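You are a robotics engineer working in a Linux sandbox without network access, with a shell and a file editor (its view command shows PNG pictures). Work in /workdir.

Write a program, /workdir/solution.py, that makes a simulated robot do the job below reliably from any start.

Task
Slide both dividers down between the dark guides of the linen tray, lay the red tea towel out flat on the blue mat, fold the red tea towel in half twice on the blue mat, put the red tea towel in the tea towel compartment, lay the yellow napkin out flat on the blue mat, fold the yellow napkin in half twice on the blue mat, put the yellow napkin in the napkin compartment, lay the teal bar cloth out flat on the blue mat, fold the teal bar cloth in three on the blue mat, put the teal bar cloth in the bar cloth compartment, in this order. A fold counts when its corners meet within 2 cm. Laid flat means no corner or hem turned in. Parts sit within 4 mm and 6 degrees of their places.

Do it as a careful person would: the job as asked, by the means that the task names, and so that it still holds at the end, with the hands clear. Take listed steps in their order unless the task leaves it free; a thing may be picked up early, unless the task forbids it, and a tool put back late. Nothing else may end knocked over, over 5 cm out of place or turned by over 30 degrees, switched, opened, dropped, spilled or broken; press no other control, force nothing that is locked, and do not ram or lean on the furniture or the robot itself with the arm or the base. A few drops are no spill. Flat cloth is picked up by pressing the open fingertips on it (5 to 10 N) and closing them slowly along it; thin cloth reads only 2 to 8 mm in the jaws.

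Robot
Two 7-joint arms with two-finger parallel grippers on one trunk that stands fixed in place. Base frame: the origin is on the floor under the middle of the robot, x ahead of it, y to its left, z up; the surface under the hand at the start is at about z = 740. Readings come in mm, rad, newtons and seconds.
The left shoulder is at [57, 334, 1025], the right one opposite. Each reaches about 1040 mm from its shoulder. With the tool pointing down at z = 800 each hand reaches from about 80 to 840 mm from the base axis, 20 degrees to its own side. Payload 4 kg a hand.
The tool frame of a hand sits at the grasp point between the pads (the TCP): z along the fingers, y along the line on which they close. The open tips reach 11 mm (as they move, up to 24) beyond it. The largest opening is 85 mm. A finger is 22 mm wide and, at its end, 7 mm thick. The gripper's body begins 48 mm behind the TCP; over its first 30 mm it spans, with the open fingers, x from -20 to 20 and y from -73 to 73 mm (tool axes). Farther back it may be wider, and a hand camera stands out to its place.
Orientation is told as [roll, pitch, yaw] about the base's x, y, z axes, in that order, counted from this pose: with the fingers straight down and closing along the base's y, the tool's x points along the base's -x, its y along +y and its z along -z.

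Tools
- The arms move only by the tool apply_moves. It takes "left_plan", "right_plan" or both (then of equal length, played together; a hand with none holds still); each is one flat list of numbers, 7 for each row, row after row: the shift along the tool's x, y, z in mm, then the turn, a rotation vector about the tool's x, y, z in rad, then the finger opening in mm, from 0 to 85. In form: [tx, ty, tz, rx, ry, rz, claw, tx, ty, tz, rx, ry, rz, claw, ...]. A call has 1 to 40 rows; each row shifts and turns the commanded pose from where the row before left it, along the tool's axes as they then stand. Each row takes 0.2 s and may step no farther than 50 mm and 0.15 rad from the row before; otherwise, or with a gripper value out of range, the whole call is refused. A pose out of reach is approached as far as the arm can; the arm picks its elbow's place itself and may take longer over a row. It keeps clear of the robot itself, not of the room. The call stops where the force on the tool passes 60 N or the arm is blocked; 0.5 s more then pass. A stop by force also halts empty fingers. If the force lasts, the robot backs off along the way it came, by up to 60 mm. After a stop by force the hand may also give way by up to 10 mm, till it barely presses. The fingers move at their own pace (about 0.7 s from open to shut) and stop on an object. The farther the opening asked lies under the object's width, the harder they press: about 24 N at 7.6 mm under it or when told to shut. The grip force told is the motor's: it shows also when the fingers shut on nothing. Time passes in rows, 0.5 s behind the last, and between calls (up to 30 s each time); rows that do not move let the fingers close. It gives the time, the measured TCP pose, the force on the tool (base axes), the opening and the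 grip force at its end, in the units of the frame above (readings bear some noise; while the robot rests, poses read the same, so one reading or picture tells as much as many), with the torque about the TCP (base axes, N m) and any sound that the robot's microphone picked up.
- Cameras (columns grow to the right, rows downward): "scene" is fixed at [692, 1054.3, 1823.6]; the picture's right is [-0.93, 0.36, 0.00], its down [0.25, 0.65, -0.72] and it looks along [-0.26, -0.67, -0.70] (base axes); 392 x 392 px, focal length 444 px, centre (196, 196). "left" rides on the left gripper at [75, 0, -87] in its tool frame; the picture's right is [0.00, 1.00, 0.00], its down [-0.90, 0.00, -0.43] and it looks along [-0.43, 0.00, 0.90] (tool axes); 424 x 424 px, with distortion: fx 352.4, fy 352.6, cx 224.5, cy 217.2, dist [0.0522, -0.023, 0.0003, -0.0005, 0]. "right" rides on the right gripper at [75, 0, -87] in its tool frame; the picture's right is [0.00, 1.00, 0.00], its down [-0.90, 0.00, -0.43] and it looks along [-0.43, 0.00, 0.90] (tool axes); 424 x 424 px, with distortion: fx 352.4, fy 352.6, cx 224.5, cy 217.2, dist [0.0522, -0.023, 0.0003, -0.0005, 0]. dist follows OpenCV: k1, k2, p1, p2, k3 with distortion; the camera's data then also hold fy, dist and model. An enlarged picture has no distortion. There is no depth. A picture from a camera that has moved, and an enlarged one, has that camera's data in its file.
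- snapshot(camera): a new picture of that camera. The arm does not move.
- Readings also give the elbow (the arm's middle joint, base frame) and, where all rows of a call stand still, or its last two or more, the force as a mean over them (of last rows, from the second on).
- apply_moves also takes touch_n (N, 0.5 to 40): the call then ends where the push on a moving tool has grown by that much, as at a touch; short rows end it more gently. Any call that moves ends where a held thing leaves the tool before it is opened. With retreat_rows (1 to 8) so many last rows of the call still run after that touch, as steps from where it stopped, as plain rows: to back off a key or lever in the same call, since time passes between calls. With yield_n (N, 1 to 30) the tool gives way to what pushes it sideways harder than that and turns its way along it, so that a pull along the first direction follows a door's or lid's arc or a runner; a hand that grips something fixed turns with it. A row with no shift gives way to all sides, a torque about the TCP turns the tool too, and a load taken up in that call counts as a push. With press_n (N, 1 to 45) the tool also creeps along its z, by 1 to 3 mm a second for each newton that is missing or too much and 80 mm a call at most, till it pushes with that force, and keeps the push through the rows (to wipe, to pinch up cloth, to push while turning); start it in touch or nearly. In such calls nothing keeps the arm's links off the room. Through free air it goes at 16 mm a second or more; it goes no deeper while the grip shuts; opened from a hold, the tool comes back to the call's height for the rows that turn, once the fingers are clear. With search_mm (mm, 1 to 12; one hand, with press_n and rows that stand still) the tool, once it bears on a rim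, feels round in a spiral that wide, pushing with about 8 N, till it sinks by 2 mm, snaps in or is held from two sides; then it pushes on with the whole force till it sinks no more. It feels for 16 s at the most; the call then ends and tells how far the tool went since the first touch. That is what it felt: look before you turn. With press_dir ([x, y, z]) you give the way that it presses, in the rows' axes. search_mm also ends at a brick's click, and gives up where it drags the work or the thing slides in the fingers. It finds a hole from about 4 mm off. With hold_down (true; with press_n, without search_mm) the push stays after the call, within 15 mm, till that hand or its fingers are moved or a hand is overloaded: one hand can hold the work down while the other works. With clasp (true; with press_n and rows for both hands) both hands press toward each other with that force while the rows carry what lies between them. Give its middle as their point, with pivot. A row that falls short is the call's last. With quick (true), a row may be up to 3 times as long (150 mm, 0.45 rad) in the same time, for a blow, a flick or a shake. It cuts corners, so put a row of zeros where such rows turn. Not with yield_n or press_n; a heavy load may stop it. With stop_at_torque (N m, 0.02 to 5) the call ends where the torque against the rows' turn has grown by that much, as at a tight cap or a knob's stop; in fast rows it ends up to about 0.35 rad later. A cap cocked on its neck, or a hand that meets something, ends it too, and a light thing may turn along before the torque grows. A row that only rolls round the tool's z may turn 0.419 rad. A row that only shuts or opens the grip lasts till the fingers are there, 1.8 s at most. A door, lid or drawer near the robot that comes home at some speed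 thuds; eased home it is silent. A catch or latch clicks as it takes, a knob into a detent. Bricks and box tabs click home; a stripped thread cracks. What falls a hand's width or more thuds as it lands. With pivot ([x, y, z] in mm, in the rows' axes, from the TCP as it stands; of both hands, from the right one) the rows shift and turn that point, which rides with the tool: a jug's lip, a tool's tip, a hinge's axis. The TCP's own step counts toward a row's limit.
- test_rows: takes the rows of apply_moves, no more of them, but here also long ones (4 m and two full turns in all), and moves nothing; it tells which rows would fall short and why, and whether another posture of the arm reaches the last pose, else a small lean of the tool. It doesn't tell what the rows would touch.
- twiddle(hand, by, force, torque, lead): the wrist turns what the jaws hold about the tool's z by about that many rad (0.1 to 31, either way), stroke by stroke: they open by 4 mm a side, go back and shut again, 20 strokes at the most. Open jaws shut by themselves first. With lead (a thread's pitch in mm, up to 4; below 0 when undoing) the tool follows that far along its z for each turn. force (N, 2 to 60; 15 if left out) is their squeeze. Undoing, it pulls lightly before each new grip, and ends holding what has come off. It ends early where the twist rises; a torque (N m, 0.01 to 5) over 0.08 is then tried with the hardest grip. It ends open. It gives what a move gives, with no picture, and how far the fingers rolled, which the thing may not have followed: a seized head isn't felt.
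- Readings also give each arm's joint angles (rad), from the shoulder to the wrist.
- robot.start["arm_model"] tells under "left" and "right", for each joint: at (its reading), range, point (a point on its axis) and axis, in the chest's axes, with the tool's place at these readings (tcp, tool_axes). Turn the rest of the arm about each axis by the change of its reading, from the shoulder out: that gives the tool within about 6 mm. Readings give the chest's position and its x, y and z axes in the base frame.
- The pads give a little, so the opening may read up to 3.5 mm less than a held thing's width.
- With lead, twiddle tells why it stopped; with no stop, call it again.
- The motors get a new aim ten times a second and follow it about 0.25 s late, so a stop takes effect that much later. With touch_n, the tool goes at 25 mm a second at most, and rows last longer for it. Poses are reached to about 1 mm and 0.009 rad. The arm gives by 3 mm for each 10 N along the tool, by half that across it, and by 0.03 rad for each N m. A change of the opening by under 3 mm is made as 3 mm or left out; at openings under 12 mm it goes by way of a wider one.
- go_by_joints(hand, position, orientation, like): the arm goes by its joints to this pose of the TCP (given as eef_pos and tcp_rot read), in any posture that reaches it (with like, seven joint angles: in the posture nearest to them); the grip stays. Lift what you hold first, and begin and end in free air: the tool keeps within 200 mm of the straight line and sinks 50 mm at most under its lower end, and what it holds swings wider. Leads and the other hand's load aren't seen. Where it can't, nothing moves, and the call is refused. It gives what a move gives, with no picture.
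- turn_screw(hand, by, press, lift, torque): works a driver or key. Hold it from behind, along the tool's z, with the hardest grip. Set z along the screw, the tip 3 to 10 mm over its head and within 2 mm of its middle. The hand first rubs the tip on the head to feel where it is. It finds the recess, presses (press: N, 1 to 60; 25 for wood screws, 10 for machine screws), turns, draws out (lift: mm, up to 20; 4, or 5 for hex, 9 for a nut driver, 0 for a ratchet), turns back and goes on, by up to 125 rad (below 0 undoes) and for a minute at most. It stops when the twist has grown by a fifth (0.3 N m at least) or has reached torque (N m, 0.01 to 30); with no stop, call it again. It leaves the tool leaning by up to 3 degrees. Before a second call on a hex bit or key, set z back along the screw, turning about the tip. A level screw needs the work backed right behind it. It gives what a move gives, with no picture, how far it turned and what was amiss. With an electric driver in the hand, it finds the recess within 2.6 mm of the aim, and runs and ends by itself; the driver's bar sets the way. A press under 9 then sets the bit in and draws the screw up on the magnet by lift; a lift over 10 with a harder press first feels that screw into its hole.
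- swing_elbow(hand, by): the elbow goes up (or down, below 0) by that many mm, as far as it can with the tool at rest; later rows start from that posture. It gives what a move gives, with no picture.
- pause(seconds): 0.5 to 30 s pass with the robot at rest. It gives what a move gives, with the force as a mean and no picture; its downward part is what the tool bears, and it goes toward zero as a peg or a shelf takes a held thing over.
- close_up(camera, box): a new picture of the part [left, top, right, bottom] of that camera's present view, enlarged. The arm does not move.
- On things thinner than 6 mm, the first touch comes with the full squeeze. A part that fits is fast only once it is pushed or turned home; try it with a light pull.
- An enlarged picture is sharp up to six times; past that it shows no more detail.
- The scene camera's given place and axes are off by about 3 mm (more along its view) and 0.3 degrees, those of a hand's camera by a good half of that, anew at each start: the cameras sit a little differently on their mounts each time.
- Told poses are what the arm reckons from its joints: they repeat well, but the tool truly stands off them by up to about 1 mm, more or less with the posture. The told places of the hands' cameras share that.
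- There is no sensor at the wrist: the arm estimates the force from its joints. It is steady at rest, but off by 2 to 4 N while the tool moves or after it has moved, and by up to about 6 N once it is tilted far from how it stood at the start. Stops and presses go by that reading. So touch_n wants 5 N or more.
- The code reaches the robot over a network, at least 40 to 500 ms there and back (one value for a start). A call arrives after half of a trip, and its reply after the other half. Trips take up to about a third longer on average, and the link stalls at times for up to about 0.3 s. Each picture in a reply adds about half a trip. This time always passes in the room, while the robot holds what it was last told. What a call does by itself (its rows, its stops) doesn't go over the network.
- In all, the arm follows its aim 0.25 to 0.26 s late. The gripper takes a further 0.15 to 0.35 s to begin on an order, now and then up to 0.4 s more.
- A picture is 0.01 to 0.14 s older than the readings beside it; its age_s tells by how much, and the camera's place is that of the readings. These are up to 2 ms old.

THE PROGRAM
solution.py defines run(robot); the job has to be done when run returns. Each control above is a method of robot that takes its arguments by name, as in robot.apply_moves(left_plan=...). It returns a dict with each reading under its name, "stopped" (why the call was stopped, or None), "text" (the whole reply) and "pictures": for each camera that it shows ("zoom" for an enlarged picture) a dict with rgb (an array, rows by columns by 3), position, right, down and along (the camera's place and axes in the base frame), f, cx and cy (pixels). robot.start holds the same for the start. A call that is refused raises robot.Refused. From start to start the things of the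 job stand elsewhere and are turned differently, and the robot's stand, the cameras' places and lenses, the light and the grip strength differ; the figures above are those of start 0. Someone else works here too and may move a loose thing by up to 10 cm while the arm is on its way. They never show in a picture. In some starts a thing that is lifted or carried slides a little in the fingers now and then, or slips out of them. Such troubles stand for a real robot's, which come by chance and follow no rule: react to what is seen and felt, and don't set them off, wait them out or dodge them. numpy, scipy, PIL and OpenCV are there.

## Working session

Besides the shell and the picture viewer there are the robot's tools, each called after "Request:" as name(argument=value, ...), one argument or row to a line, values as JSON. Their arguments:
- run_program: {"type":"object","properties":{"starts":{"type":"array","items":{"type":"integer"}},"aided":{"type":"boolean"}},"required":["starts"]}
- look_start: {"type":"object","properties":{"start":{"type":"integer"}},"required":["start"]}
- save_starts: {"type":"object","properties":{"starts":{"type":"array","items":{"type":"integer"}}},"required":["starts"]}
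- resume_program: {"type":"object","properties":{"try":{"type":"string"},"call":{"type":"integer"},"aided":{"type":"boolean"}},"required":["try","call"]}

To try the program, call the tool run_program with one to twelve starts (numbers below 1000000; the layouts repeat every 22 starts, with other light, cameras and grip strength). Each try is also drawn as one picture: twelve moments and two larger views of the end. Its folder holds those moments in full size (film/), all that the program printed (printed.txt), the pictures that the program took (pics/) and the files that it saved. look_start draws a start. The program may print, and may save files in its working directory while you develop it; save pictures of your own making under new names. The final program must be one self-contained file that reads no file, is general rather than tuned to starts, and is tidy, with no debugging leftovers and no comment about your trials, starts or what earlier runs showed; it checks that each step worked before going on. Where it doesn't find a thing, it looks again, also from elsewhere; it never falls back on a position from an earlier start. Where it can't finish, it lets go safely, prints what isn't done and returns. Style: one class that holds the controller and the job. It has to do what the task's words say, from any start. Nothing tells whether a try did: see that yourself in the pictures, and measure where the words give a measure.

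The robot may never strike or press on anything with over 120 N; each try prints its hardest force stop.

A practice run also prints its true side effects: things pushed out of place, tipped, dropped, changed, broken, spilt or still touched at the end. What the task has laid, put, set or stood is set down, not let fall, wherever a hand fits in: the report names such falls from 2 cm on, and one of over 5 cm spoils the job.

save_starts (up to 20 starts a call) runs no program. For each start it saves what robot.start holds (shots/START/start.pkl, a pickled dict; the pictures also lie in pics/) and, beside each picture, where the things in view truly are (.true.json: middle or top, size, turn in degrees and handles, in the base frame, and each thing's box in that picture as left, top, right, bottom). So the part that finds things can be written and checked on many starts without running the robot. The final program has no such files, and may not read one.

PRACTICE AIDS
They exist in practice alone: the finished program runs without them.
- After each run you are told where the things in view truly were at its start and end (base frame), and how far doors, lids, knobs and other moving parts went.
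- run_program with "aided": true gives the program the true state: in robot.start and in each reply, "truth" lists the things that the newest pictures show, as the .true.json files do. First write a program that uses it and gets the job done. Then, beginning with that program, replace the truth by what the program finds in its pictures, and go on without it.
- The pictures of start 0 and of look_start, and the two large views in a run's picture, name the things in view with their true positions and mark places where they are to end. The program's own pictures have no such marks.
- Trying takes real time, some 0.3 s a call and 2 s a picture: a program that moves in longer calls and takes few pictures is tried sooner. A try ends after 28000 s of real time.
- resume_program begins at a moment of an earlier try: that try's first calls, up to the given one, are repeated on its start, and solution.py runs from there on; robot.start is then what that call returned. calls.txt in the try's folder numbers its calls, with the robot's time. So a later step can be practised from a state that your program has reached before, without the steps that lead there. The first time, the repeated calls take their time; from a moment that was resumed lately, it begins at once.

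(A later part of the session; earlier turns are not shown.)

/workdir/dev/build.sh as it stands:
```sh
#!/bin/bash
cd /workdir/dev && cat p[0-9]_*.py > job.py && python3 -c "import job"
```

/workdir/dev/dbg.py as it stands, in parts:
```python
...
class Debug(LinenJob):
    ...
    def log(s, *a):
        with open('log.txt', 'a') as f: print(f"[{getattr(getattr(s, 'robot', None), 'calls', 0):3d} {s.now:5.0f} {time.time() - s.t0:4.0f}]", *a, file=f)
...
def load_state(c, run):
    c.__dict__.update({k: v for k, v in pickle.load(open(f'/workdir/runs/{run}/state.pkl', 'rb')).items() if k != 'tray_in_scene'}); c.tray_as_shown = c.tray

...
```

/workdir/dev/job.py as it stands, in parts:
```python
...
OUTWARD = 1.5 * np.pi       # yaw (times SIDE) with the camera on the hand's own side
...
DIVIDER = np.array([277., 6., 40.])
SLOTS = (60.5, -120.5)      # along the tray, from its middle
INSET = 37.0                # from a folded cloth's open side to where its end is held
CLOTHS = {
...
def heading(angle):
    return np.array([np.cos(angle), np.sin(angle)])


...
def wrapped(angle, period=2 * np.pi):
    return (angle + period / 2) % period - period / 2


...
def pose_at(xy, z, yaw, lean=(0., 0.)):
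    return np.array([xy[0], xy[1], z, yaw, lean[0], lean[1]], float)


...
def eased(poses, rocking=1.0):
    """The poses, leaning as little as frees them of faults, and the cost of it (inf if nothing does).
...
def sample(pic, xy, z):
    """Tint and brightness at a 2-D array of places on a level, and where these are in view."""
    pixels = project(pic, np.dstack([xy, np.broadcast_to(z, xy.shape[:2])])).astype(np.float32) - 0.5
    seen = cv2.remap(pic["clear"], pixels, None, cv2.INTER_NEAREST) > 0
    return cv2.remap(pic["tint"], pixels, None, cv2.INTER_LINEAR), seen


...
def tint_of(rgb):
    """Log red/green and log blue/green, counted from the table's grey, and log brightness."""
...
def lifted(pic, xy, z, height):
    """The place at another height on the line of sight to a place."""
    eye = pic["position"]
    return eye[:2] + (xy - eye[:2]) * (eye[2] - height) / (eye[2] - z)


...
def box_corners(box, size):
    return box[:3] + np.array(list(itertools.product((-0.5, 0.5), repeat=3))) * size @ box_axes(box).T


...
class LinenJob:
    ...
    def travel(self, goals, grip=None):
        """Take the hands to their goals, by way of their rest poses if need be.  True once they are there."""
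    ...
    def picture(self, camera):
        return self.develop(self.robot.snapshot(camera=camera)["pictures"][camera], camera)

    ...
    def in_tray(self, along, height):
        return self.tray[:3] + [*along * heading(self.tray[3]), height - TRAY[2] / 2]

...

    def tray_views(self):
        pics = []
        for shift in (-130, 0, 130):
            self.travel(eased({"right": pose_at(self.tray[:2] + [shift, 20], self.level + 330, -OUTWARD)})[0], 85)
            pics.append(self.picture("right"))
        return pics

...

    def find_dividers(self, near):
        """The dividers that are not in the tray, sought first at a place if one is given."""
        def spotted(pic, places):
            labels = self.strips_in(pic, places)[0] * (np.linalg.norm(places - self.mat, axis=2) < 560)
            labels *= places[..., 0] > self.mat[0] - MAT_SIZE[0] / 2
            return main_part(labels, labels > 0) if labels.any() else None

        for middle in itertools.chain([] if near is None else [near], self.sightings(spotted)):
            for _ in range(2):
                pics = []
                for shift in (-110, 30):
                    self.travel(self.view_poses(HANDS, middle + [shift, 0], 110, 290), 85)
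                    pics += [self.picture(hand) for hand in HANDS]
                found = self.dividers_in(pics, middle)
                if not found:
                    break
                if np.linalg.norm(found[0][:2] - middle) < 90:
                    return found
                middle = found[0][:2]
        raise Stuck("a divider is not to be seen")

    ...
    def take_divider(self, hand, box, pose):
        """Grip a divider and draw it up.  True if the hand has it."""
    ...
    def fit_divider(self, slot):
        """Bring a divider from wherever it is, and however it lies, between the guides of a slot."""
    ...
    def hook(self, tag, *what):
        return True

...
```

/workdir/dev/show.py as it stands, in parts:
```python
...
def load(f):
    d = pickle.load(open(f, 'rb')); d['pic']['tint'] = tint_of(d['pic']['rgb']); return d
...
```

```bash
cd /workdir; grep -E '^\[ *(2|193|198|215|218|223|224|226|228|229|230|231|232|233|234|235) ' runs/074_start127/log.txt | cut -c1-260; grep -l 'joint 1 at its end' runs/07*/log.txt runs/06*/log.txt | wc -l; grep -h -o 'joint [0-9] at its end' runs/07*/log.txt runs/06[1-9]*/log.txt | sort | uniq -c; python3 - <<'E'
import pickle,glob,numpy as np,cv2
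fs=sorted(glob.glob('/workdir/runs/074_start127/shot*take_divider.pkl')); print(fs)
ims=[pickle.load(open(f,'rb'))['pic']['rgb'] for f in fs[-5:]]
fs=sorted(glob.glob('/workdir/runs/074_start127/shot*fit_divider.pkl'))
ims.append(pickle.load(open(fs[-1],'rb'))['pic']['rgb'])
ims=[cv2.resize(i,(424,424)) for i in ims]
cv2.imwrite('/workdir/dev/v.png',np.clip(np.vstack([np.hstack(ims[:3]),np.hstack(ims[3:])])*1.3,0,255).astype(np.uint8)[...,::-1])
s=pickle.load(open(glob.glob('/workdir/shots/1/start.pkl')[0],'rb')) if glob.glob('/workdir/shots/1/start.pkl') else None
if s: print(s['arm_model']['right'])
E
```

```text
[  2    24   13]     . go_by 0  r[ 400 -400 1066] w85.2 F[ 0.5 -0.2 -0.3] j[-0.4  0.1 -0.2  1.7  0.   1.4 -1.4]
[  2    24   13] > find_mat
[193   377  326]     . apply 25  l[ 399  401 1066] w26.4 F[-0.8 -0.8  0.1] j[-1.3  0.5 -1.5  1.7  0.5  1.5 -1.9] r[ 566 -499  926] w26.0 F[-0.9  0.6  2.5] j[-3.  -1.  -1.7  1.3 -1.1  1.7 -0.6]
[198   383  334]     . apply 3  r[ 566 -497  871] w5.9 F[-0.1 -0.7 -2.5] j[-3.  -1.1 -1.7  1.4 -1.2  1.6 -0.5]
[198   383  334] < take_divider True
[198   383  334] > slide_in [0, 0] [ 586.55 -510.79  768.  ] -4.71
[215   406  366]     . apply 4  l[ 399  401 1066] w26.4 F[-0.8 -0.8  0.1] j[-1.3  0.5 -1.5  1.7  0.5  1.5 -1.9] r[ 586 -421  857] w0.0 F[-0.2 -0.3 -1.7] j[-2.7 -1.2 -1.7  1.4 -1.1  1.5 -0.6]
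[218   412  372]     . apply 6  l[ 399  401 1066] w26.4 F[-0.9 -0.8  0.1] j[-1.3  0.5 -1.5  1.7  0.5  1.5 -1.9] r[ 587 -572  861] w0.0 F[-0.1  0.7  0.2] j[-3.1 -1.3 -1.6  1.2 -1.3  1.7 -0.4] right hand out of reach, approached as far as the arm can: row 5 (row
[223   420  380]     . apply 7  l[ 399  400 1066] w26.4 F[-1.6 -0.3  2.3] j[-1.3  0.5 -1.5  1.7  0.5  1.5 -1.9] r[ 400 -490 1066] w0.0 F[ 1.   0.2 -0.6] j[-2.7 -0.8 -1.3  1.6 -0.8  1.8 -0.2]
[224   422  383]     . apply 8  l[ 399  400 1066] w26.4 F[-0.9 -0.5  2. ] j[-1.3  0.5 -1.5  1.7  0.5  1.5 -1.9] r[ 556 -582  897] w0.0 F[-0.2  0.2  1.3] j[-3.1 -1.2 -1.6  1.3 -1.2  1.7 -0.3] right hand out of reach, approached as far as the arm can: row 6 (row
[226   425  385]     . apply 20 {'touch_n': 8} r[ 562 -582  886] w0.0 F[ 0.2  0.1 -0.6] j[-3.1 -1.2 -1.6  1.3 -1.2  1.7 -0.3] right hand out of reach, approached as far as the arm can: row 3 (row 3: joint 1 at its end (1 is at the shoulder); short by 5.0 mm an
[228   426  387] > tray_at [ 562.08 -527.06]
[229   428  389]     . apply 6  l[ 399  400 1066] w26.4 F[-1.6  0.1  1.2] j[-1.3  0.5 -1.5  1.7  0.5  1.5 -1.9] r[ 561 -577  954] w85.2 F[ 0.8 -1.1 -0.7] j[-3.1 -1.1 -1.6  1.2 -1.1  1.7 -0.4] right hand out of reach, approached as far as the arm can: row 2 (ro
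[230   430  390]     . apply 5  l[ 399  400 1066] w26.4 F[-1.2  0.1  1.1] j[-1.3  0.5 -1.5  1.7  0.5  1.5 -1.9] r[ 562 -575  975] w85.2 F[-0.9  0.1 -1.3] j[-3.1 -1.1 -1.5  1.2 -1.2  1.8 -0.4] right hand out of reach, approached as far as the arm can: row 1 (ro
[231   430  391]     . apply 1  l[ 399  400 1087] w26.4 F[-1.3  0.8 -0.6] j[-1.3  0.5 -1.6  1.6  0.5  1.5 -1.9] r[ 561 -573  989] w85.2 F[ 0.3  0.7 -0.5] j[-3.1 -1.  -1.6  1.2 -1.1  1.8 -0.4] right hand out of reach, approached as far as the arm can: row 1 (ro
[232   433  393]     . apply 3  l[ 400  520 1087] w26.4 F[-2.1 -0.9  0.1] j[-1.4  0.6 -1.5  1.5  0.6  1.6 -1.7]
[233   434  393]     . apply 3  r[ 561 -574  989] w85.2 F[ 0.  -0.2 -0.3] j[-3.1 -1.  -1.6  1.2 -1.1  1.8 -0.4] right hand out of reach, approached as far as the arm can: row 1 (row 1: joint 1 at its end (1 is at the shoulder); short by 40.0 mm and 0.0 rad)
[234   436  396]     . apply 5  l[ 400  401 1066] w26.4 F[-1.5  0.8  1.1] j[-1.3  0.5 -1.6  1.7  0.5  1.5 -1.9] r[ 399 -490 1066] w85.2 F[ 0.7 -0.6 -1.2] j[-2.7 -0.7 -1.3  1.6 -0.7  1.7 -0.3]
[235   438  397]     . apply 5  l[ 399  401 1066] w26.4 F[-1.6  0.7  0.7] j[-1.3  0.5 -1.6  1.7  0.5  1.5 -1.9] r[ 513 -543 1135] w85.2 F[0.  0.8 0. ] j[-3.1 -0.8 -1.5  1.  -0.9  2.  -0.5] right hand out of reach, approached as far as the arm can: row 4 (row 4
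4
     28 joint 1 at its end
     31 joint 4 at its end
      4 joint 7 at its end
['/workdir/runs/074_start127/shot032_take_divider.pkl', '/workdir/runs/074_start127/shot038_take_divider.pkl', '/workdir/runs/074_start127/shot044_take_divider.pkl', '/workdir/runs/074_start127/shot053_take_divider.pkl', '/workdir/runs/074_start127/shot059_take_divider.pkl', '/workdir/runs/074_start127/shot065_take_divider.pkl', '/workdir/runs/074_start127/shot072_take_divider.pkl', '/workdir/runs/074_start127/shot088_take_divider.pkl', '/workdir/runs/074_start127/shot094_take_divider.pkl', '/workdir/runs/074_start127/shot100_take_divider.pkl', '/workdir/runs/074_start127/shot106_take_divider.pkl', '/workdir/runs/074_start127/shot115_take_divider.pkl']
{'at': [-0.18937, 0.54, -0.86219, 1.33832, 0.40439, 1.44269, 2.49093], 'range': [[-3.05433, 3.05433], [-2.19911, 2.19911], [-3.05433, 3.05433], [0.03491, 2.53073], [-3.05433, 3.05433], [-2.04204, 2.04204], [-3.05433, 3.05433]], 'point': [[60.0, -330.0, -128.4], [59.0, -335.3, 0.0], [164.0, -361.9, 180.4], [267.0, -377.4, 363.4], [428.1, -247.3, 339.2], [511.6, -183.5, 325.6], [511.4, -183.4, 158.2]], 'axis': [[0.0, 0.0, 1.0], [0.1883, 0.9821, 0.0], [-0.505, 0.0968, -0.8577], [-0.517, 0.7618, 0.3904], [-0.7889, -0.601, 0.128], [-0.606, 0.7955, 0.0001], [0.0003, 0.0001, 1.0]], 'slides': [False, False, False, False, False, False, False], 'tcp': [511.4, -183.4, 16.1], 'tool_axes': [[-1.0, -0.0003, 0.0003], [-0.0003, 1.0, -0.0001], [-0.0003, -0.0001, -1.0]]}
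```

View /workdir/dev/v.png

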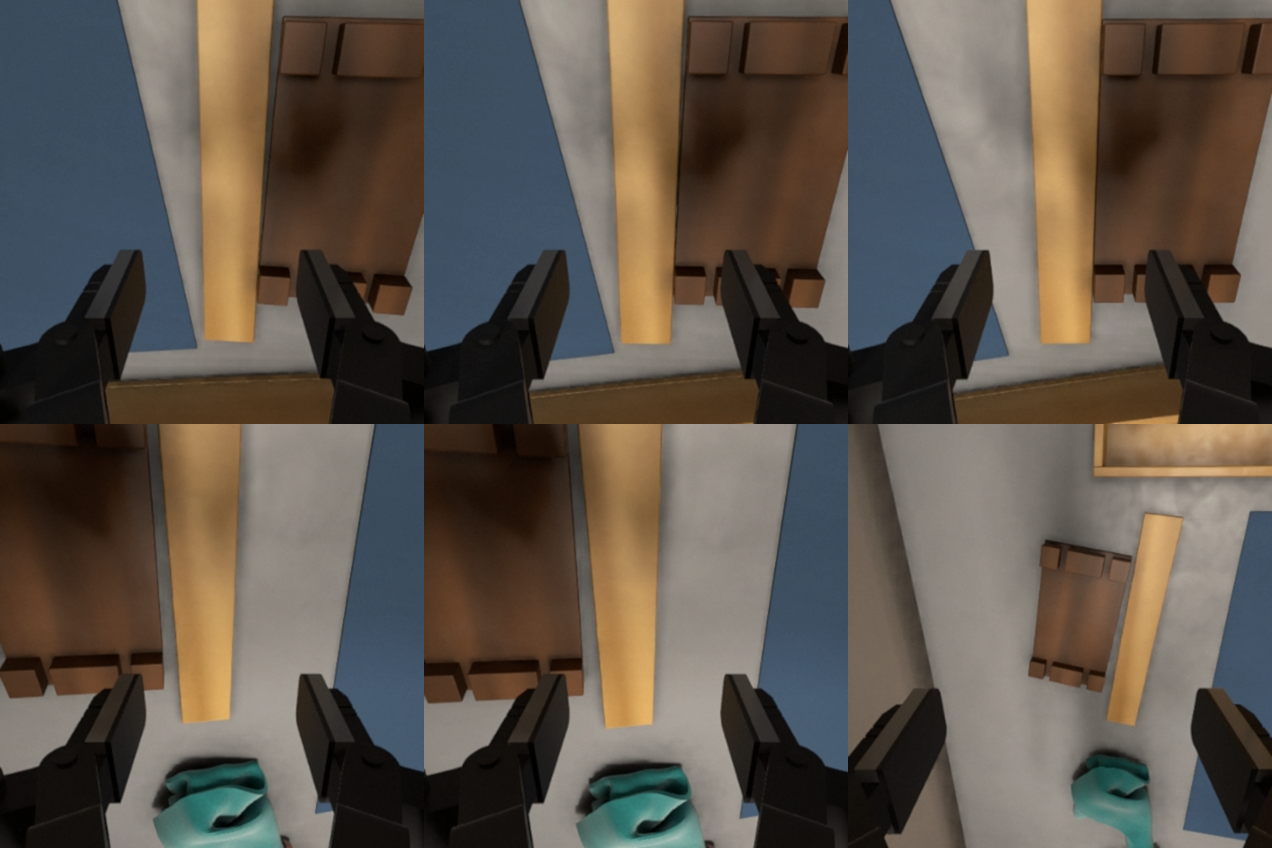

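```bash
cd /workdir; python3 - <<'E'
import re,glob
for f in sorted(glob.glob('runs/06[1-9]_*/log.txt')+glob.glob('runs/07*/log.txt')):
    on=False; out=''
    for l in open(f):
        if '> lift_in_half' in l: on=True; out=''
        if not on: continue
        if "'press_n': 10" in l: out+=' close'+str(re.findall(r' w([\d.]+)',l))
        if 'RES pinched' in l: out+=l[l.index('pinched')+7:].strip()
        if 'RES stage' in l:
            print(f.split('/')[1], l.split('RES stage')[1].split()[:2], out.replace("'",''), l[l.index('pairs'):l.index('spread')]); on=False
E
```

```text
061_start85 ['yellow', '1']  close[1.9, 2.3] pairs [ 5. 13. 13.  5.] 
061_start86 ['red', '1']  close[2.5, 8.4] pairs [19. 19. 43. 43.] 
061_start87 ['red', '1']  close[9.6, 8.4] pairs [15. 15. 12. 12.] 
061_start88 ['yellow', '1']  close[10.9, 9.1] pairs [10. 10. 19. 19.] 
061_start90 ['red', '1']  close[3.2, 5.8] pairs [21. 21.  5.  5.] 
061_start91 ['yellow', '1']  close[1.9, 1.9] pairs [21. 17. 17. 21.] 
061_start91 ['yellow', '1']  close[1.9, 2.9] pairs [35. 15. 15. 35.] 
061_start93 ['red', '1']  close[10.2, 10.9] pairs [11. 11. 21. 21.] 
062_start103 ['yellow', '1']  close[2.8, 2.8] pairs [ 4. 11. 11.  4.] 
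062_start105 ['yellow', '1']  close[1.9, 1.9] pairs [6. 3. 3. 6.] 
062_start105 ['red', '1']  close[2.4, 2.4] pairs [4. 4. 4. 4.] 
062_start111 ['yellow', '1']  close[2.7, 2.7] pairs [4. 6. 6. 4.] 
062_start96 ['red', '1']  close[2.9, 2.3] pairs [7. 7. 2. 2.] 
062_start96 ['yellow', '1']  close[2.0, 2.0] pairs [6. 9. 9. 6.] 
062_start97 ['yellow', '1']  close[2.3, 2.9] pairs [13.  6.  6. 13.] 
062_start99 ['yellow', '1']  close[2.9, 4.1] pairs [14.  3.  3. 14.] 
063_start104 ['red', '1']  close[2.7, 2.7] pairs [1. 1. 6. 6.] 
063_start107 ['yellow', '0']  pairs [264. 273. 275. 264.] 
063_start107 ['yellow', '0']  pairs [264. 273. 275. 264.] 
063_start107 ['yellow', '0']  pairs [264. 273. 275. 264.] 
063_start107 ['yellow', '0']  pairs [264. 273. 275. 264.] 
063_start107 ['yellow', '0']  pairs [264. 273. 275. 264.] 
063_start107 ['yellow', '0']  pairs [264. 273. 275. 264.] 
063_start107 ['yellow', '0']  pairs [264. 273. 275. 264.] 
063_start107 ['yellow', '0']  pairs [264. 273. 275. 264.] 
063_start108 ['red', '1']  close[2.5, 6.1] pairs [ 4.  4. 17. 17.] 
063_start109 ['yellow', '1']  close[2.9, 1.9] pairs [7. 7. 2. 2.] 
063_start110 ['red', '1']  close[5.6, 7.1] pairs [ 6.  6. 12. 12.] 
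063_start112 ['red', '1']  close[2.8, 2.8] pairs [8. 8. 2. 2.] 
063_start113 ['yellow', '1']  close[2.3, 2.1] pairs [15.  9.  9. 15.] 
063_start115 ['yellow', '1']  close[2.0, 2.0] pairs [4. 9. 9. 4.] 
063_start117 ['yellow', '1']  close[2.5, 2.5] pairs [ 9.  9. 11. 11.] 
063_start117 ['yellow', '1']  close[2.5, 2.8] pairs [7. 7. 2. 2.] 
063_start118 ['red', '1']  close[2.4, 2.8] pairs [ 7.  7. 28. 28.] 
063_start119 ['yellow', '1']  close[2.0, 5.6] pairs [13. 21. 21. 13.] 
074_start120 ['red', '1']  close[2.7, 2.3][2.70, 2.30] pairs [6. 6. 2. 2.] 
074_start120 ['red', '1']  close[2.7, 6.7][2.70, 2.30] pairs [6. 6. 7. 7.] 
074_start121 ['yellow', '1']  close[1.9, 1.9][1.90, 1.90] pairs [8. 9. 9. 8.] 
074_start122 ['red', 'none']  close[2.9, 5.5][2.90, 2.40] pairs [57. 57. 56. 56.] 
074_start123 ['yellow', '1']  close[2.0, 2.0][2.00, 2.00] pairs [11. 11.  3.  3.] 
074_start124 ['red', '1']  close[2.7, 2.7][2.70, 2.70] pairs [2. 2. 6. 6.] 
074_start124 ['yellow', 'none']  close[1.5, 2.3][1.50, 1.90] pairs [29.  4.  4. 29.] 
074_start125 ['yellow', '1']  close[1.9, 1.9][1.90, 1.90] pairs [4. 6. 6. 4.] 
074_start125 ['yellow', 'none']  close[6.8, 6.8][0.00, 1.60] close[4.1][1.90, 1.60] pairs [22. 22. 10. 10.] 
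074_start127 ['yellow', '1']  close[1.9, 1.9][1.90, 1.90] pairs [5. 9. 9. 5.] 
074_start129 ['yellow', '1']  close[2.0, 7.3][2.00, 0.00] close[2.0][2.00, 2.00] pairs [13. 13. 49. 49.] 
074_start129 ['yellow', '1']  close[2.0, 2.0][2.00, 2.00] pairs [5. 9. 9. 5.] 
074_start130 ['red', '1']  close[2.4, 2.4][2.40, 2.40] pairs [3. 3. 3. 3.] 
074_start131 ['yellow', '1']  close[6.8, 5.6][2.00, 2.00] pairs [11.  6.  6. 11.] 
074_start131 ['yellow', '1']  close[2.0, 2.0][2.00, 2.00] pairs [5. 4. 4. 5.] 
```

```bash
cd /workdir; ls runs/074_start129 | grep -v -E '^(shot|peek|view|look)'; sed -n 272,276p runs/074_start129/calls.txt | cut -c1-600; ls runs/074_start129/pics | head -5; ls runs/074_start129/pics | wc -l; nproc; free -g | head -2
```

```text
calls.txt
film
film.png
log.txt
pics
printed.txt
solution.py
state.pkl
272 467.4 s apply_moves
273 469.2 s apply_moves
274 478.4 s apply_moves
275 479.5 s apply_moves
276 480.5 s apply_moves
000_left.json
000_left.png
000_right.json
000_right.png
000_scene.json
238
2
               total        used        free      shared  buff/cache   available
Mem:               3           0           3           0           0           3
```

```bash
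cd /workdir; sed -E 's/ j\[[^]]*\]//g; s/ F\[[^]]*\]//g' runs/074_start124/log.txt | awk '/> open_in_air/{on=1} on' | grep -v -E 'tip \[' | head -120 | cut -c1-150
```

```text
[135   212  182] > open_in_air <shape area 26821 whole True mid [641. 358.]> red
[135   212  182] > hang_up <shape area 26821 whole True mid [641. 358.]> red
[136   214  184]     . apply 6  l[ 637  377 1096] w85.1 r[ 399 -492 1067] w0.0
[136   214  184] > pinch {left: [593.86 385.94 742.     4.71   0.     0.  ]} 44
[137   216  185]     . apply 7  l[593 386 843] w44.5 r[ 399 -492 1067] w0.0
[138   217  186]     . apply 1  l[595 386 811] w44.5
[139   219  190]     . apply 8 {'touch_n': 7} l[594 386 771] w44.5
[140   229  223]     . apply 14 {'press_n': 10} l[596 386 767] w5.3
[141   230  227]     . apply 1  l[594 386 795] w2.3
[141   230  227] RES pinched [2.30]
[141   230  227] < pinch True
[142   236  248]     . apply 28  l[ 438  -67 1188] w2.3
[142   236  248] < hang_up left
[142   236  248] > choose_corner right red
[143   239  254]     . apply 10  r[ 550 -171  924] w85.1
[145   240  257]     . apply 1  r[ 550 -174  925] w85.1
[147   242  261]     . apply 6  r[ 480 -214  924] w85.1
[149   244  268]     . apply 6  r[ 398 -215  924] w85.1
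[151   248  282]     . apply 15  l[ 435  -65 1188] w2.3
[152   249  288]     . apply 6  l[ 435  -65 1187] w2.3
[153   250  291]     . apply 1  r[ 399 -214  925] w85.1
[155   252  298]     . apply 6  r[ 480 -216  924] w85.1
[157   254  304]     . apply 6  r[ 550 -172  924] w85.1
[158   254  305] < choose_corner {yaw: 0.55, spot: [   9.61  -26.01 -328.87], roll: -0.14, slant: 0.48, cost: 0.82, risk: 0.00, sure: True}
[158   254  305] > take_tip right red {yaw: 0.55, spot: [   9.61  -26.01 -328.87], roll: -0.14, slant: 0.48, cost: 0.82, risk: 0.00, sure: True}
[158   254  305] RES choice {yaw: 0.55, spot: [   9.61  -26.01 -328.87], roll: -0.14, slant: 0.48, cost: 0.82, risk: 0.00, sure: True}
[159   257  314]     . apply 13  r[ 496 -305  934] w38.4
[160   259  320]     . apply 3  l[ 437  -66 1245] w2.3
[161   260  324]     . apply 6  l[ 437  -66 1245] w2.3
[162   263  330]     . apply 8  r[ 453 -108  893] w38.4
[163   263  331] PK 1 take_tip at tip r w38.4 c1 [20, -3, -15] (0.12, 1249.0, [[402, -85, 934], [451, -100, 873], [458, -46, 1088], [394, -110, 1198]]
[164   264  336]     . apply 1  r[ 453 -108  894] w1.5
[164   264  336] < take_tip True
[164   264  336] > hand_over right red
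[165   269  357]     . apply 21  l[ 264  -31 1179] w2.3 r[ 438  -94 1261] w1.5
[166   271  364]     . apply 1  l[ 264  -31 1179] w50.5
[167   272  368]     . apply 3  l[ 262   88 1209] w50.5
[167   272  368] < hand_over True
[167   272  368] > trace_hem left red [273.00, 412.00] 26 1.03
[168   281  399]     . apply 40  l[ 427  143 1165] w40.3 r[ 440  -92 1268] w1.5
[169   282  403]     . apply 3  l[ 441  144 1161] w40.3 r[ 440  -91 1269] w1.5
[170   284  408]     . apply 5  r[ 440  -90 1268] w1.5
[171   285  412]     . apply 4  l[ 440   44 1231] w40.3
[172   287  416]     . apply 5  l[ 440  -49 1230] w40.3
[173   300  449]     . apply 17  l[ 440  -17 1035] w1.5
[173   300  449] slid 1.5 29
[174   304  460]     . apply 13  l[440   0 897] w0.0
[174   304  460] slid 0.0 45
[175   307  467]     . apply 11  l[ 440   45 1231] w39.9
[176   308  471]     . apply 5  l[ 440  -50 1232] w39.9
[177   322  505]     . apply 17  l[ 440  -17 1034] w1.5
[177   322  505] slid 1.5 28
[178   326  513]     . apply 11  l[ 440   -4 1038] w1.5
[178   326  513] slid 1.5 42
[179   329  520]     . apply 11  l[ 440   11 1042] w1.5
[179   329  520] slid 1.5 57
[180   332  527]     . apply 11  l[ 440   24 1048] w1.9
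[180   332  527] slid 1.9 70
[181   336  534]     . apply 11  l[ 440   38 1054] w0.0
[181   336  534] slid 0.0 85
[182   338  540]     . apply 7  l[ 440   43 1231] w39.9
[183   340  546]     . apply 5  l[ 440  -49 1230] w39.9
[184   344  565]     . apply 17  l[ 440   18 1046] w1.5
[184   344  565] slid 1.5 64
[184   344  565] < trace_hem 273.00
[184   344  565] > hand_over left red
[185   349  579]     . apply 21  l[ 440  -46 1260] w1.5 r[ 293 -125 1182] w1.5
[186   350  582]     . apply 1  r[ 293 -126 1182] w50.2
[187   352  585]     . apply 3  r[ 293 -246 1212] w50.2
[187   352  585] < hand_over True
[187   352  585] > trace_hem right red [412.00] 26 0.55
[188   358  603]     . apply 31  l[ 440  -57 1278] w1.5 r[ 440 -283 1161] w39.9
[189   360  607]     . apply 5  l[ 439  -57 1278] w1.5
[190   361  611]     . apply 4  r[ 439 -183 1232] w39.9
[191   363  615]     . apply 5  r[ 439  -90 1231] w39.9
[192   378  659]     . apply 25  r[ 440 -163  902] w2.3
[192   378  659] slid 2.3 -70
[193   386  675]     . apply 11  r[ 439 -177  906] w2.3
[193   386  675] slid 2.3 -83
[194   389  683]     . apply 11  r[ 439 -191  910] w1.9
[194   389  683] slid 1.9 -98
[195   393  691]     . apply 11  r[ 439 -204  915] w0.0
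[195   393  691] slid 0.0 -112
[196   396  697]     . apply 10  r[ 439 -183 1232] w39.9
[197   397  701]     . apply 5  r[ 439  -89 1232] w39.9
[198   408  727]     . apply 25  r[ 438 -185  908] w0.0
[198   408  727] slid 0.0 -92
[199   410  738]     . apply 10  r[ 438 -183 1232] w39.9
[200   412  744]     . apply 5  r[ 440  -89 1232] w39.9
[201   427  789]     . apply 25  r[ 440 -176  905] w2.3
[201   427  789] slid 2.3 -82
[201   427  789] > trace_hem right red [412.00] 46 0.25
[202   430  795]     . apply 10  l[ 439  -60 1279] w1.5 r[ 440 -283 1162] w40.3
[203   431  799]     . apply 5  l[ 439  -60 1280] w1.5
[204   433  801]     . apply 4  r[ 438 -183 1232] w40.3
[205   434  805]     . apply 5  r[ 440  -91 1231] w40.3
[206   438  816]     . apply 23  r[ 438 -128 1052] w8.4 stopped in row 12 (right hand): the held thing left the tool; the commanded pose is now the me
[206   438  816] slid 8.4 -33
[207   440  823]     . apply 9  r[ 439 -184 1232] w40.3
[208   442  825]     . apply 5  r[ 439  -89 1232] w40.3
[209   452  848]     . apply 23  r[ 440 -112  917] w1.9
[209   452  848] slid 1.9 -18
[210   460  867]     . apply 11  r[ 440 -127  917] w1.5
[210   460  867] slid 1.5 -33
[211   464  875]     . apply 11  r[ 439 -142  919] w1.5
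[211   464  875] slid 1.5 -48
[212   467  883]     . apply 11  r[ 439 -155  921] w1.5
[212   467  883] slid 1.5 -61
[213   471  890]     . apply 11  r[ 439 -168  924] w1.5
[213   471  890] slid 1.5 -74
[214   474  897]     . apply 11  r[ 439 -183  930] w1.5
[214   474  897] slid 1.5 -89
[215   478  904]     . apply 11  r[ 440 -197  934] w0.0
[215   478  904] slid 0.0 -103
[216   480  910]     . apply 10  r[ 439 -183 1231] w39.9
[217   482  913]     . apply 5  r[ 440  -90 1231] w39.9
[218   488  927]     . apply 24  r[ 438 -177  927] w1.5
[218   488  927] slid 1.5 -83
[218   488  927] < trace_hem 412.00
[218   488  927] > lay_out right red 0
```

```bash
cd /workdir; cat dev/fallen.py; for n in $(seq 120 131); do echo $n $(grep -h 'RES fallen' runs/074_start$n/log.txt | head -1 | sed "s/.*'centre'//") $(ls runs/074_start$n/*fallen.pkl 2>/dev/null | wc -l); done; python3 - <<'E'
import pickle,glob,numpy as np,cv2,sys
sys.path.insert(0,'/workdir/dev')
ims=[]
for n in range(120,132):
    fs=sorted(glob.glob(f'/workdir/runs/074_start{n}/shot*_fallen.pkl'))
    ims.append(cv2.resize(pickle.load(open(fs[3],'rb'))['pic']['rgb'],(340,340)) if fs else np.zeros((340,340,3),np.uint8))
cv2.imwrite('/workdir/dev/v.png',np.vstack([np.hstack(ims[k:k+4]) for k in (0,4,8)])[...,::-1])
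E
```

```text
import pickle, glob, sys
from job import *
print(cv2.__version__, hasattr(cv2, 'createLineSegmentDetector'))
ims = []
for d, first, P in (('063_start114', 39, [625, -505, 771.]), ('062_start100', 46, [438, -346, 776.]), ('062_start101', 64, [612, -523, 772.])):
    for f in sorted(glob.glob(f'../runs/{d}/shot*.pkl')):
        if int(f.split('shot')[1][:3]) < first: continue
        S = pickle.load(open(f, 'rb')); pic = S['pic']; u = project(pic, np.array(P))
        if pic['camera'] == 'scene' or np.abs(u - 212).max() > 200: continue
        print(f, pic['position'].round())
        pic['tint'] = tint_of(pic['rgb']); places = grid(S['mat'] + [85, -420], (280, 220))
        tint, seen = sample(pic, places, 766)
        light = cv2.GaussianBlur(tint[..., 2], (0, 0), 0.8)
        g = np.clip(128 + (light - np.median(light[seen])) * 200, 0, 255).astype(np.uint8)
        lines = cv2.createLineSegmentDetector(cv2.LSD_REFINE_STD, 0.8, 0.6, 1.0).detect(g)[0][:, 0]
        im = cv2.cvtColor(g, cv2.COLOR_GRAY2RGB)
        for l in lines:
            if np.hypot(*(l[2:] - l[:2])) > 30: cv2.line(im, tuple(l[:2].astype(int)), tuple(l[2:].astype(int)), (255, 0, 0), 1)
        ims.append(im)
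while len(ims) % 4: ims.append(0 * ims[0])
cv2.imwrite('v.png', np.vstack([np.hstack(ims[k:k + 4]) for k in range(0, len(ims), 4)])[..., ::-1])
120 : [652.0, -557.0, 788.0], 'size': [277.0, 6.0, 40.0], 'yaw': 93.0, 'tilt': 9, 'foot_top_z': [748.0, 829.0]} 10
121 : [411.0, -407.0, 788.0], 'size': [277.0, 6.0, 40.0], 'yaw': -93.0, 'tilt': 172, 'foot_top_z': [748.0, 828.0]} 10
122 : [604.0, -410.0, 768.0], 'size': [277.0, 6.0, 40.0], 'yaw': 88.0, 'tilt': 0, 'foot_top_z': [748.0, 788.0]} 10
123 : [437.0, -502.0, 771.0], 'size': [277.0, 6.0, 40.0], 'yaw': 88.0, 'tilt': 90, 'foot_top_z': [748.0, 795.0]} 5
124 : [594.0, -513.0, 788.0], 'size': [277.0, 6.0, 40.0], 'yaw': 87.0, 'tilt': 12, 'foot_top_z': [748.0, 829.0]} 5
125 : [425.0, -516.0, 788.0], 'size': [277.0, 6.0, 40.0], 'yaw': 81.0, 'tilt': 9, 'foot_top_z': [748.0, 828.0]} 5
126 : [561.0, -393.0, 789.0], 'size': [277.0, 6.0, 40.0], 'yaw': -89.0, 'tilt': 9, 'foot_top_z': [748.0, 830.0]} 15
127 : [567.0, -493.0, 790.0], 'size': [277.0, 6.0, 40.0], 'yaw': -97.0, 'tilt': 9, 'foot_top_z': [748.0, 831.0]} 10
128 : [594.0, -455.0, 793.0], 'size': [277.0, 6.0, 40.0], 'yaw': 84.0, 'tilt': 10, 'foot_top_z': [748.0, 837.0]} 10
129 : [348.0, -358.0, 792.0], 'size': [277.0, 6.0, 40.0], 'yaw': 83.0, 'tilt': 10, 'foot_top_z': [748.0, 837.0]} 5
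130 : [584.0, -400.0, 789.0], 'size': [277.0, 6.0, 40.0], 'yaw': -87.0, 'tilt': 9, 'foot_top_z': [748.0, 830.0]} 5
131 : [413.0, -402.0, 788.0], 'size': [277.0, 6.0, 40.0], 'yaw': -85.0, 'tilt': 9, 'foot_top_z': [748.0, 829.0]} 5
```

View /workdir/dev/v.png

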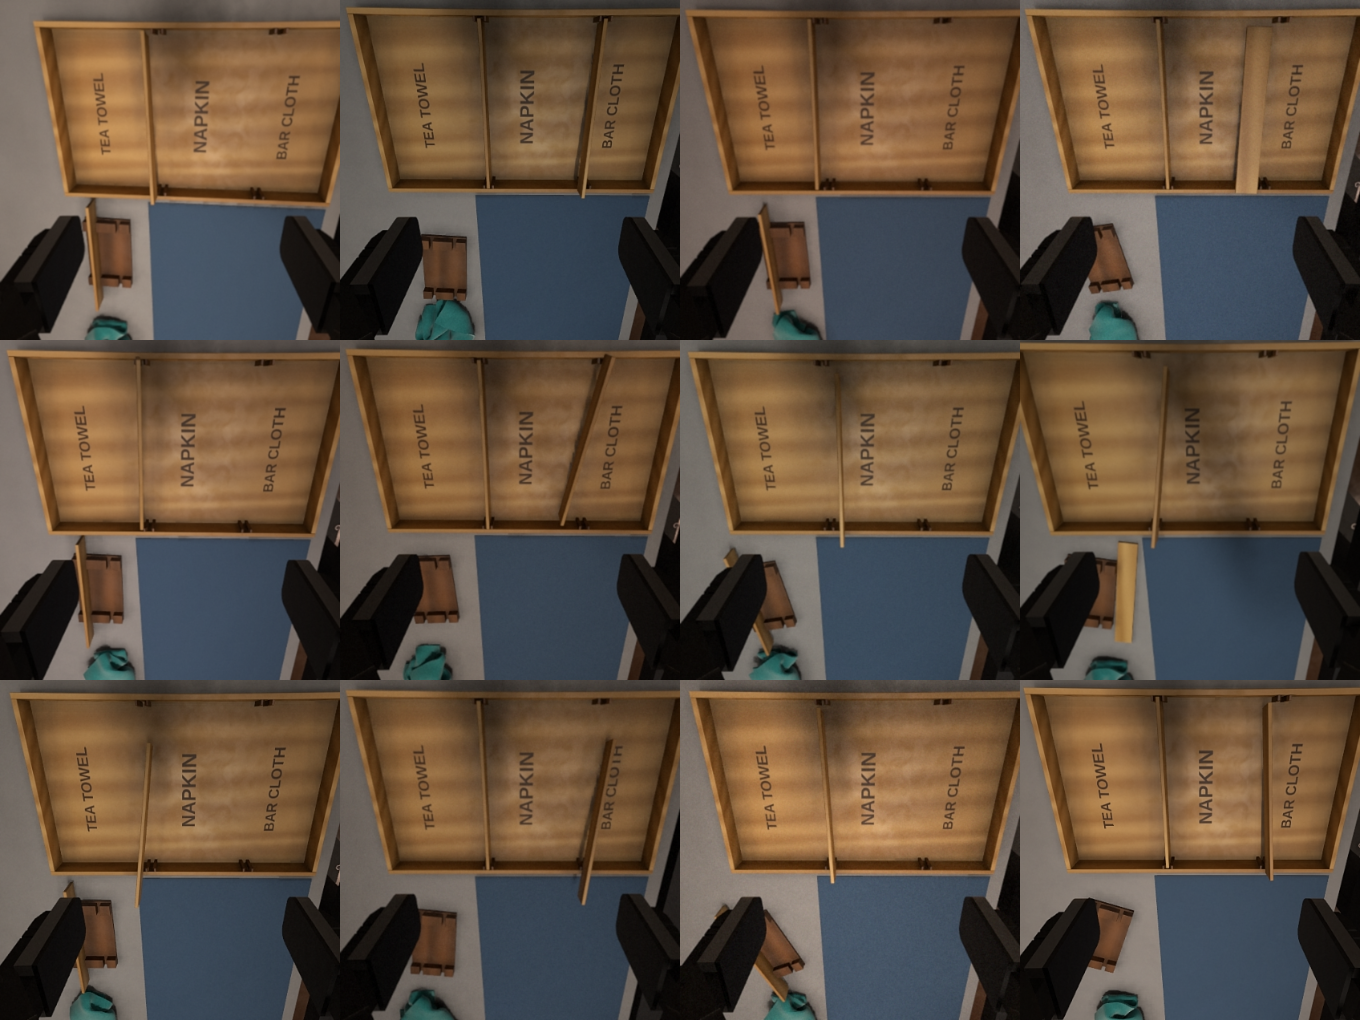

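```bash
cd /workdir/dev; for k in 1 2 3 4 5 6; do cp p${k}_*.py /tmp/ 2>/dev/null; done; mkdir -p bak074; cp p[0-9]_*.py dbg.py bak074/
python3 - <<'E'
import re
s=open('p3_tray.py').read()
old=s[s.index("    def tray_views(self):"):s.index("    def find_dividers(self, near):")]
new='''    def divider_in_tray(self, filled):
        """The box of a divider that lies loose in the tray, in a list that is empty without one."""
        pics = []
        for shift in (-130, 0, 130):
            self.travel(eased({"right": pose_at(self.tray[:2] + [shift, 20], self.level + 330, -OUTWARD)})[0], 85)
            pics.append(self.picture("right"))
        return self.loose_in(pics, filled)

    def loose_in(self, pics, filled):
        along = np.r_[heading(self.tray[3]), 0]

        def contrast(box, shifts):
            """How clearly the long edges of a box's outline show, for each shift along the tray."""
            corners, total = box_corners(box, DIVIDER), 0
            edges = corners[:4, None] + np.linspace(0.15, 0.85, 13)[:, None] * (corners[4:] - corners[:4])[:, None]
            points = edges + shifts[:, None, None, None] * along
            for pic in pics:
                order = (lifted(pic, points[:, :, 6, :2], points[:, :, 6, 2:], self.level) @ along[:2]).argsort(1)
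                outer = points[np.arange(len(shifts))[:, None], order[:, [0, 3]]].reshape(-1, 13, 3)
                (left, seen), (right, _) = (sample(pic, outer[..., :2] + way * along[:2], outer[..., 2]) for way in (1.5, -1.5))
                total = total + np.sqrt(np.abs(np.median((left - right)[..., 2] * seen, 1))).reshape(-1, 2).sum(1)
            return total

        shifts, found = np.array([s for s in np.arange(-212, 212, 2.) if all(abs(s - slot) > 9 for slot in filled)]), []
        for (height, pitch, roll), turn in itertools.product(LIES, np.arange(-0.3, 0.31, 0.02)):
            box = np.r_[self.in_tray(0, height), self.tray[3] + np.pi / 2 + turn, pitch, roll]
            worths = contrast(box, shifts)
            found.append((worths.max(), box + np.r_[shifts[worths.argmax()] * along, 0, 0, 0]))
        worth, box = max(found, key=lambda option: option[0])
        self.hook("loose", worth, box)
        return [box] * bool(worth > 1.5)

'''
s=s.replace(old,new)
open('p3_tray.py','w').write(s)
s=open('p1_head.py').read()
s=s.replace("INSET = 37.0 ","""# Height of the middle, pitch and roll of a divider that rests on the tray's floor, on a rim, or on the guides.
LIES = [(height + 20 * ends, way * 0.15 * (ends == 1), roll) for height, roll in ((28, 0), (11, np.pi / 2))
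        for ends, way in ((0, 0), (1, 1), (1, -1), (2, 0))]
INSET = 37.0 """)
open('p1_head.py','w').write(s)
E
./build.sh; cat > t9.py <<'E'
import pickle, glob, time, re, ast
from job import *
np.set_printoptions(precision=2, suppress=True)
class R: start={}
for n in range(120,132):
    d=f'/workdir/runs/074_start{n}'
    c=LinenJob(R); c.__dict__.update(pickle.load(open(d+'/state.pkl','rb')))
    c.hook=lambda tag,w,b: print('   %.2f'%w, b[:3].round(), np.degrees([wrapped(b[3]-np.pi/2,np.pi),b[4],b[5]]).round(), end='')
    T=[ast.literal_eval(l[l.index('{'):]) for l in open(d+'/log.txt') if 'RES fallen' in l][0]
    print(n, T['centre'], wrapped(T['yaw']-90,180), T['tilt'], end='')
    for tag in ('fallen','empty'):
        pics=[pickle.load(open(f,'rb'))['pic'] for f in sorted(glob.glob(d+f'/shot*_{tag}.pkl'))[:3]]
        for p in pics: p['tint']=tint_of(p['rgb'])
        t=time.time(); c.loose_in(pics, SLOTS[:n%2])
    print(' %.1fs'%(time.time()-t))
E
python3 t9.py
```

```text
120 [652.0, -557.0, 788.0] 3.0 9   2.63 [ 656. -560.  768.] [3. 0. 0.]   2.61 [ 562. -560.  768.] [11.  0.  0.] 1.8s
121 [411.0, -407.0, 788.0] -3.0 172   2.66 [ 431. -410.  788.] [10. -9.  0.]   2.45 [ 429. -410.  788.] [ 9. -9.  0.] 1.7s
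122 [604.0, -410.0, 768.0] -2.0 0   2.61 [ 414. -407.  771.] [10. -9. 90.]   2.56 [ 458. -407.  788.] [ 9. -9.  0.] 1.7s
123 [437.0, -502.0, 771.0] -2.0 90   2.70 [ 473. -508.  808.] [13.  0.  0.]   2.58 [ 467. -508.  788.] [17.  9.  0.] 1.8s
124 [594.0, -513.0, 788.0] -3.0 12   2.63 [ 597. -506.  768.] [-1.  0.  0.]   2.60 [ 415. -506.  751.] [14.  0. 90.] 1.7s
125 [425.0, -516.0, 788.0] -9.0 9   2.50 [ 468. -510.  771.] [10. -9. 90.]   2.58 [ 456. -510.  751.] [14.  0. 90.] 1.8s
126 [561.0, -393.0, 789.0] 1.0 9   2.80 [ 562. -409.  768.] [1. 0. 0.]   2.52 [ 414. -409.  771.] [10. -9. 90.] 1.7s
127 [567.0, -493.0, 790.0] -7.0 9   2.68 [ 568. -511.  768.] [-8.  0.  0.]   2.57 [ 418. -511.  751.] [14.  0. 90.] 1.9s
128 [594.0, -455.0, 793.0] -6.0 10   2.78 [ 589. -509.  768.] [-7.  0.  0.]   2.53 [ 421. -508.  751.] [14.  0. 90.] 1.7s
129 [348.0, -358.0, 792.0] -7.0 10   2.65 [ 369. -409.  768.] [15.  0.  0.]   2.58 [ 361. -409.  771.] [10. -9. 90.] 1.7s
130 [584.0, -400.0, 789.0] 3.0 9   2.77 [ 588. -407.  768.] [0. 0. 0.]   2.59 [ 416. -407.  771.] [ 9. -9. 90.] 1.8s
131 [413.0, -402.0, 788.0] 5.0 9   2.66 [ 603. -408.  751.] [ 0.  0. 90.]   2.53 [ 445. -409.  751.] [14.  0. 90.] 1.7s
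```

```bash
cd /workdir; python3 - <<'E'
import pickle,glob,numpy as np,cv2,sys
ims=[]
for n in (121,129):
    fs=sorted(glob.glob(f'/workdir/runs/074_start{n}/shot*_fallen.pkl'))
    for f in fs[:3]:
        p=pickle.load(open(f,'rb'))['pic']; im=p['rgb'].copy(); im[p['clear']==0,1]+=40; ims.append(im)
cv2.imwrite('/workdir/dev/v.png',np.vstack([np.hstack(ims[k:k+3]) for k in (0,3)])[...,::-1])
E
```

```text
(no output)
```

View /workdir/dev/v.png

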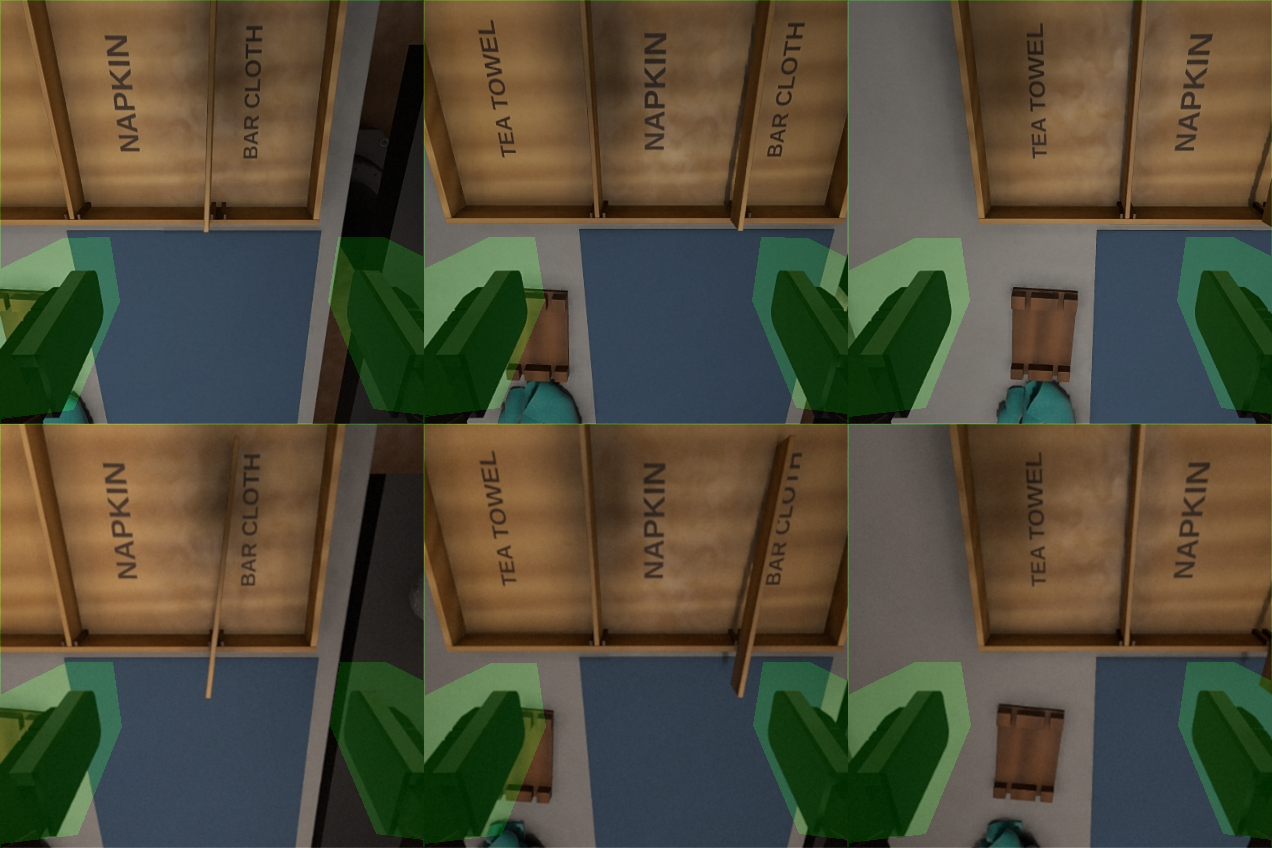

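```bash
cd /workdir/dev; python3 - <<'E'
s=open('p3_tray.py').read()
s=s.replace("""                (left, seen), (right, _) = (sample(pic, outer[..., :2] + way * along[:2], outer[..., 2]) for way in (1.5, -1.5))
                total = total + np.sqrt(np.abs(np.median((left - right)[..., 2] * seen, 1))).reshape(-1, 2).sum(1)
""","""                tints, seen = zip(*[sample(pic, outer[..., :2] + way * along[:2], outer[..., 2]) for way in (1.5, -1.5)])
                steps = (tints[0] - tints[1])[..., 2] * np.all(seen, 0)
                total = total + np.sqrt(np.abs(np.sort(steps)[:, [3, -4]]).min(1)).reshape(-1, 2).sum(1)
""")
open('p3_tray.py','w').write(s)
E
./build.sh; python3 t9.py
```

```text
120 [652.0, -557.0, 788.0] 3.0 9   2.26 [ 654. -560.  768.] [2. 0. 0.]   0.89 [ 368. -560.  791.] [ 0.  0. 90.] 1.6s
121 [411.0, -407.0, 788.0] -3.0 172   2.38 [ 603. -410.  751.] [-0.  0. 90.]   0.94 [ 313. -410.  771.] [-2. -9. 90.] 1.6s
122 [604.0, -410.0, 768.0] -2.0 0   2.17 [ 610. -407.  768.] [-1.  0.  0.]   0.88 [ 718. -407.  791.] [ 0.  0. 90.] 1.7s
123 [437.0, -502.0, 771.0] -2.0 90   2.23 [ 603. -508.  751.] [-0.  0. 90.]   0.93 [ 313. -507.  771.] [-2. -9. 90.] 1.7s
124 [594.0, -513.0, 788.0] -3.0 12   2.39 [ 597. -506.  768.] [-2.  0.  0.]   0.83 [ 315. -506.  791.] [ 0.  0. 90.] 1.6s
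125 [425.0, -516.0, 788.0] -9.0 9   2.10 [ 602. -510.  751.] [-0.  0. 90.]   0.91 [ 312. -510.  771.] [-2. -9. 90.] 1.7s
126 [561.0, -393.0, 789.0] 1.0 9   2.50 [ 562. -409.  768.] [0. 0. 0.]   0.88 [ 312. -409.  771.] [-2. -9. 90.] 1.7s
127 [567.0, -493.0, 790.0] -7.0 9   2.26 [ 560. -511.  788.] [-7. -9.  0.]   0.86 [ 314. -511.  771.] [-2. -9. 90.] 1.7s
128 [594.0, -455.0, 793.0] -6.0 10   2.15 [ 589. -509.  768.] [-7.  0.  0.]   0.89 [ 313. -508.  771.] [-2. -9. 90.] 1.7s
129 [348.0, -358.0, 792.0] -7.0 10   2.14 [ 553. -409.  751.] [ 0.  0. 90.]   0.87 [ 267. -409.  791.] [ 0.  0. 90.] 1.7s
130 [584.0, -400.0, 789.0] 3.0 9   2.13 [ 578. -407.  788.] [ 3. -9.  0.]   0.94 [ 314. -407.  771.] [ 2.  9. 90.] 1.6s
131 [413.0, -402.0, 788.0] 5.0 9   2.45 [ 603. -408.  751.] [ 0.  0. 90.]   1.04 [ 705. -408.  768.] [1. 0. 0.] 1.6s
```

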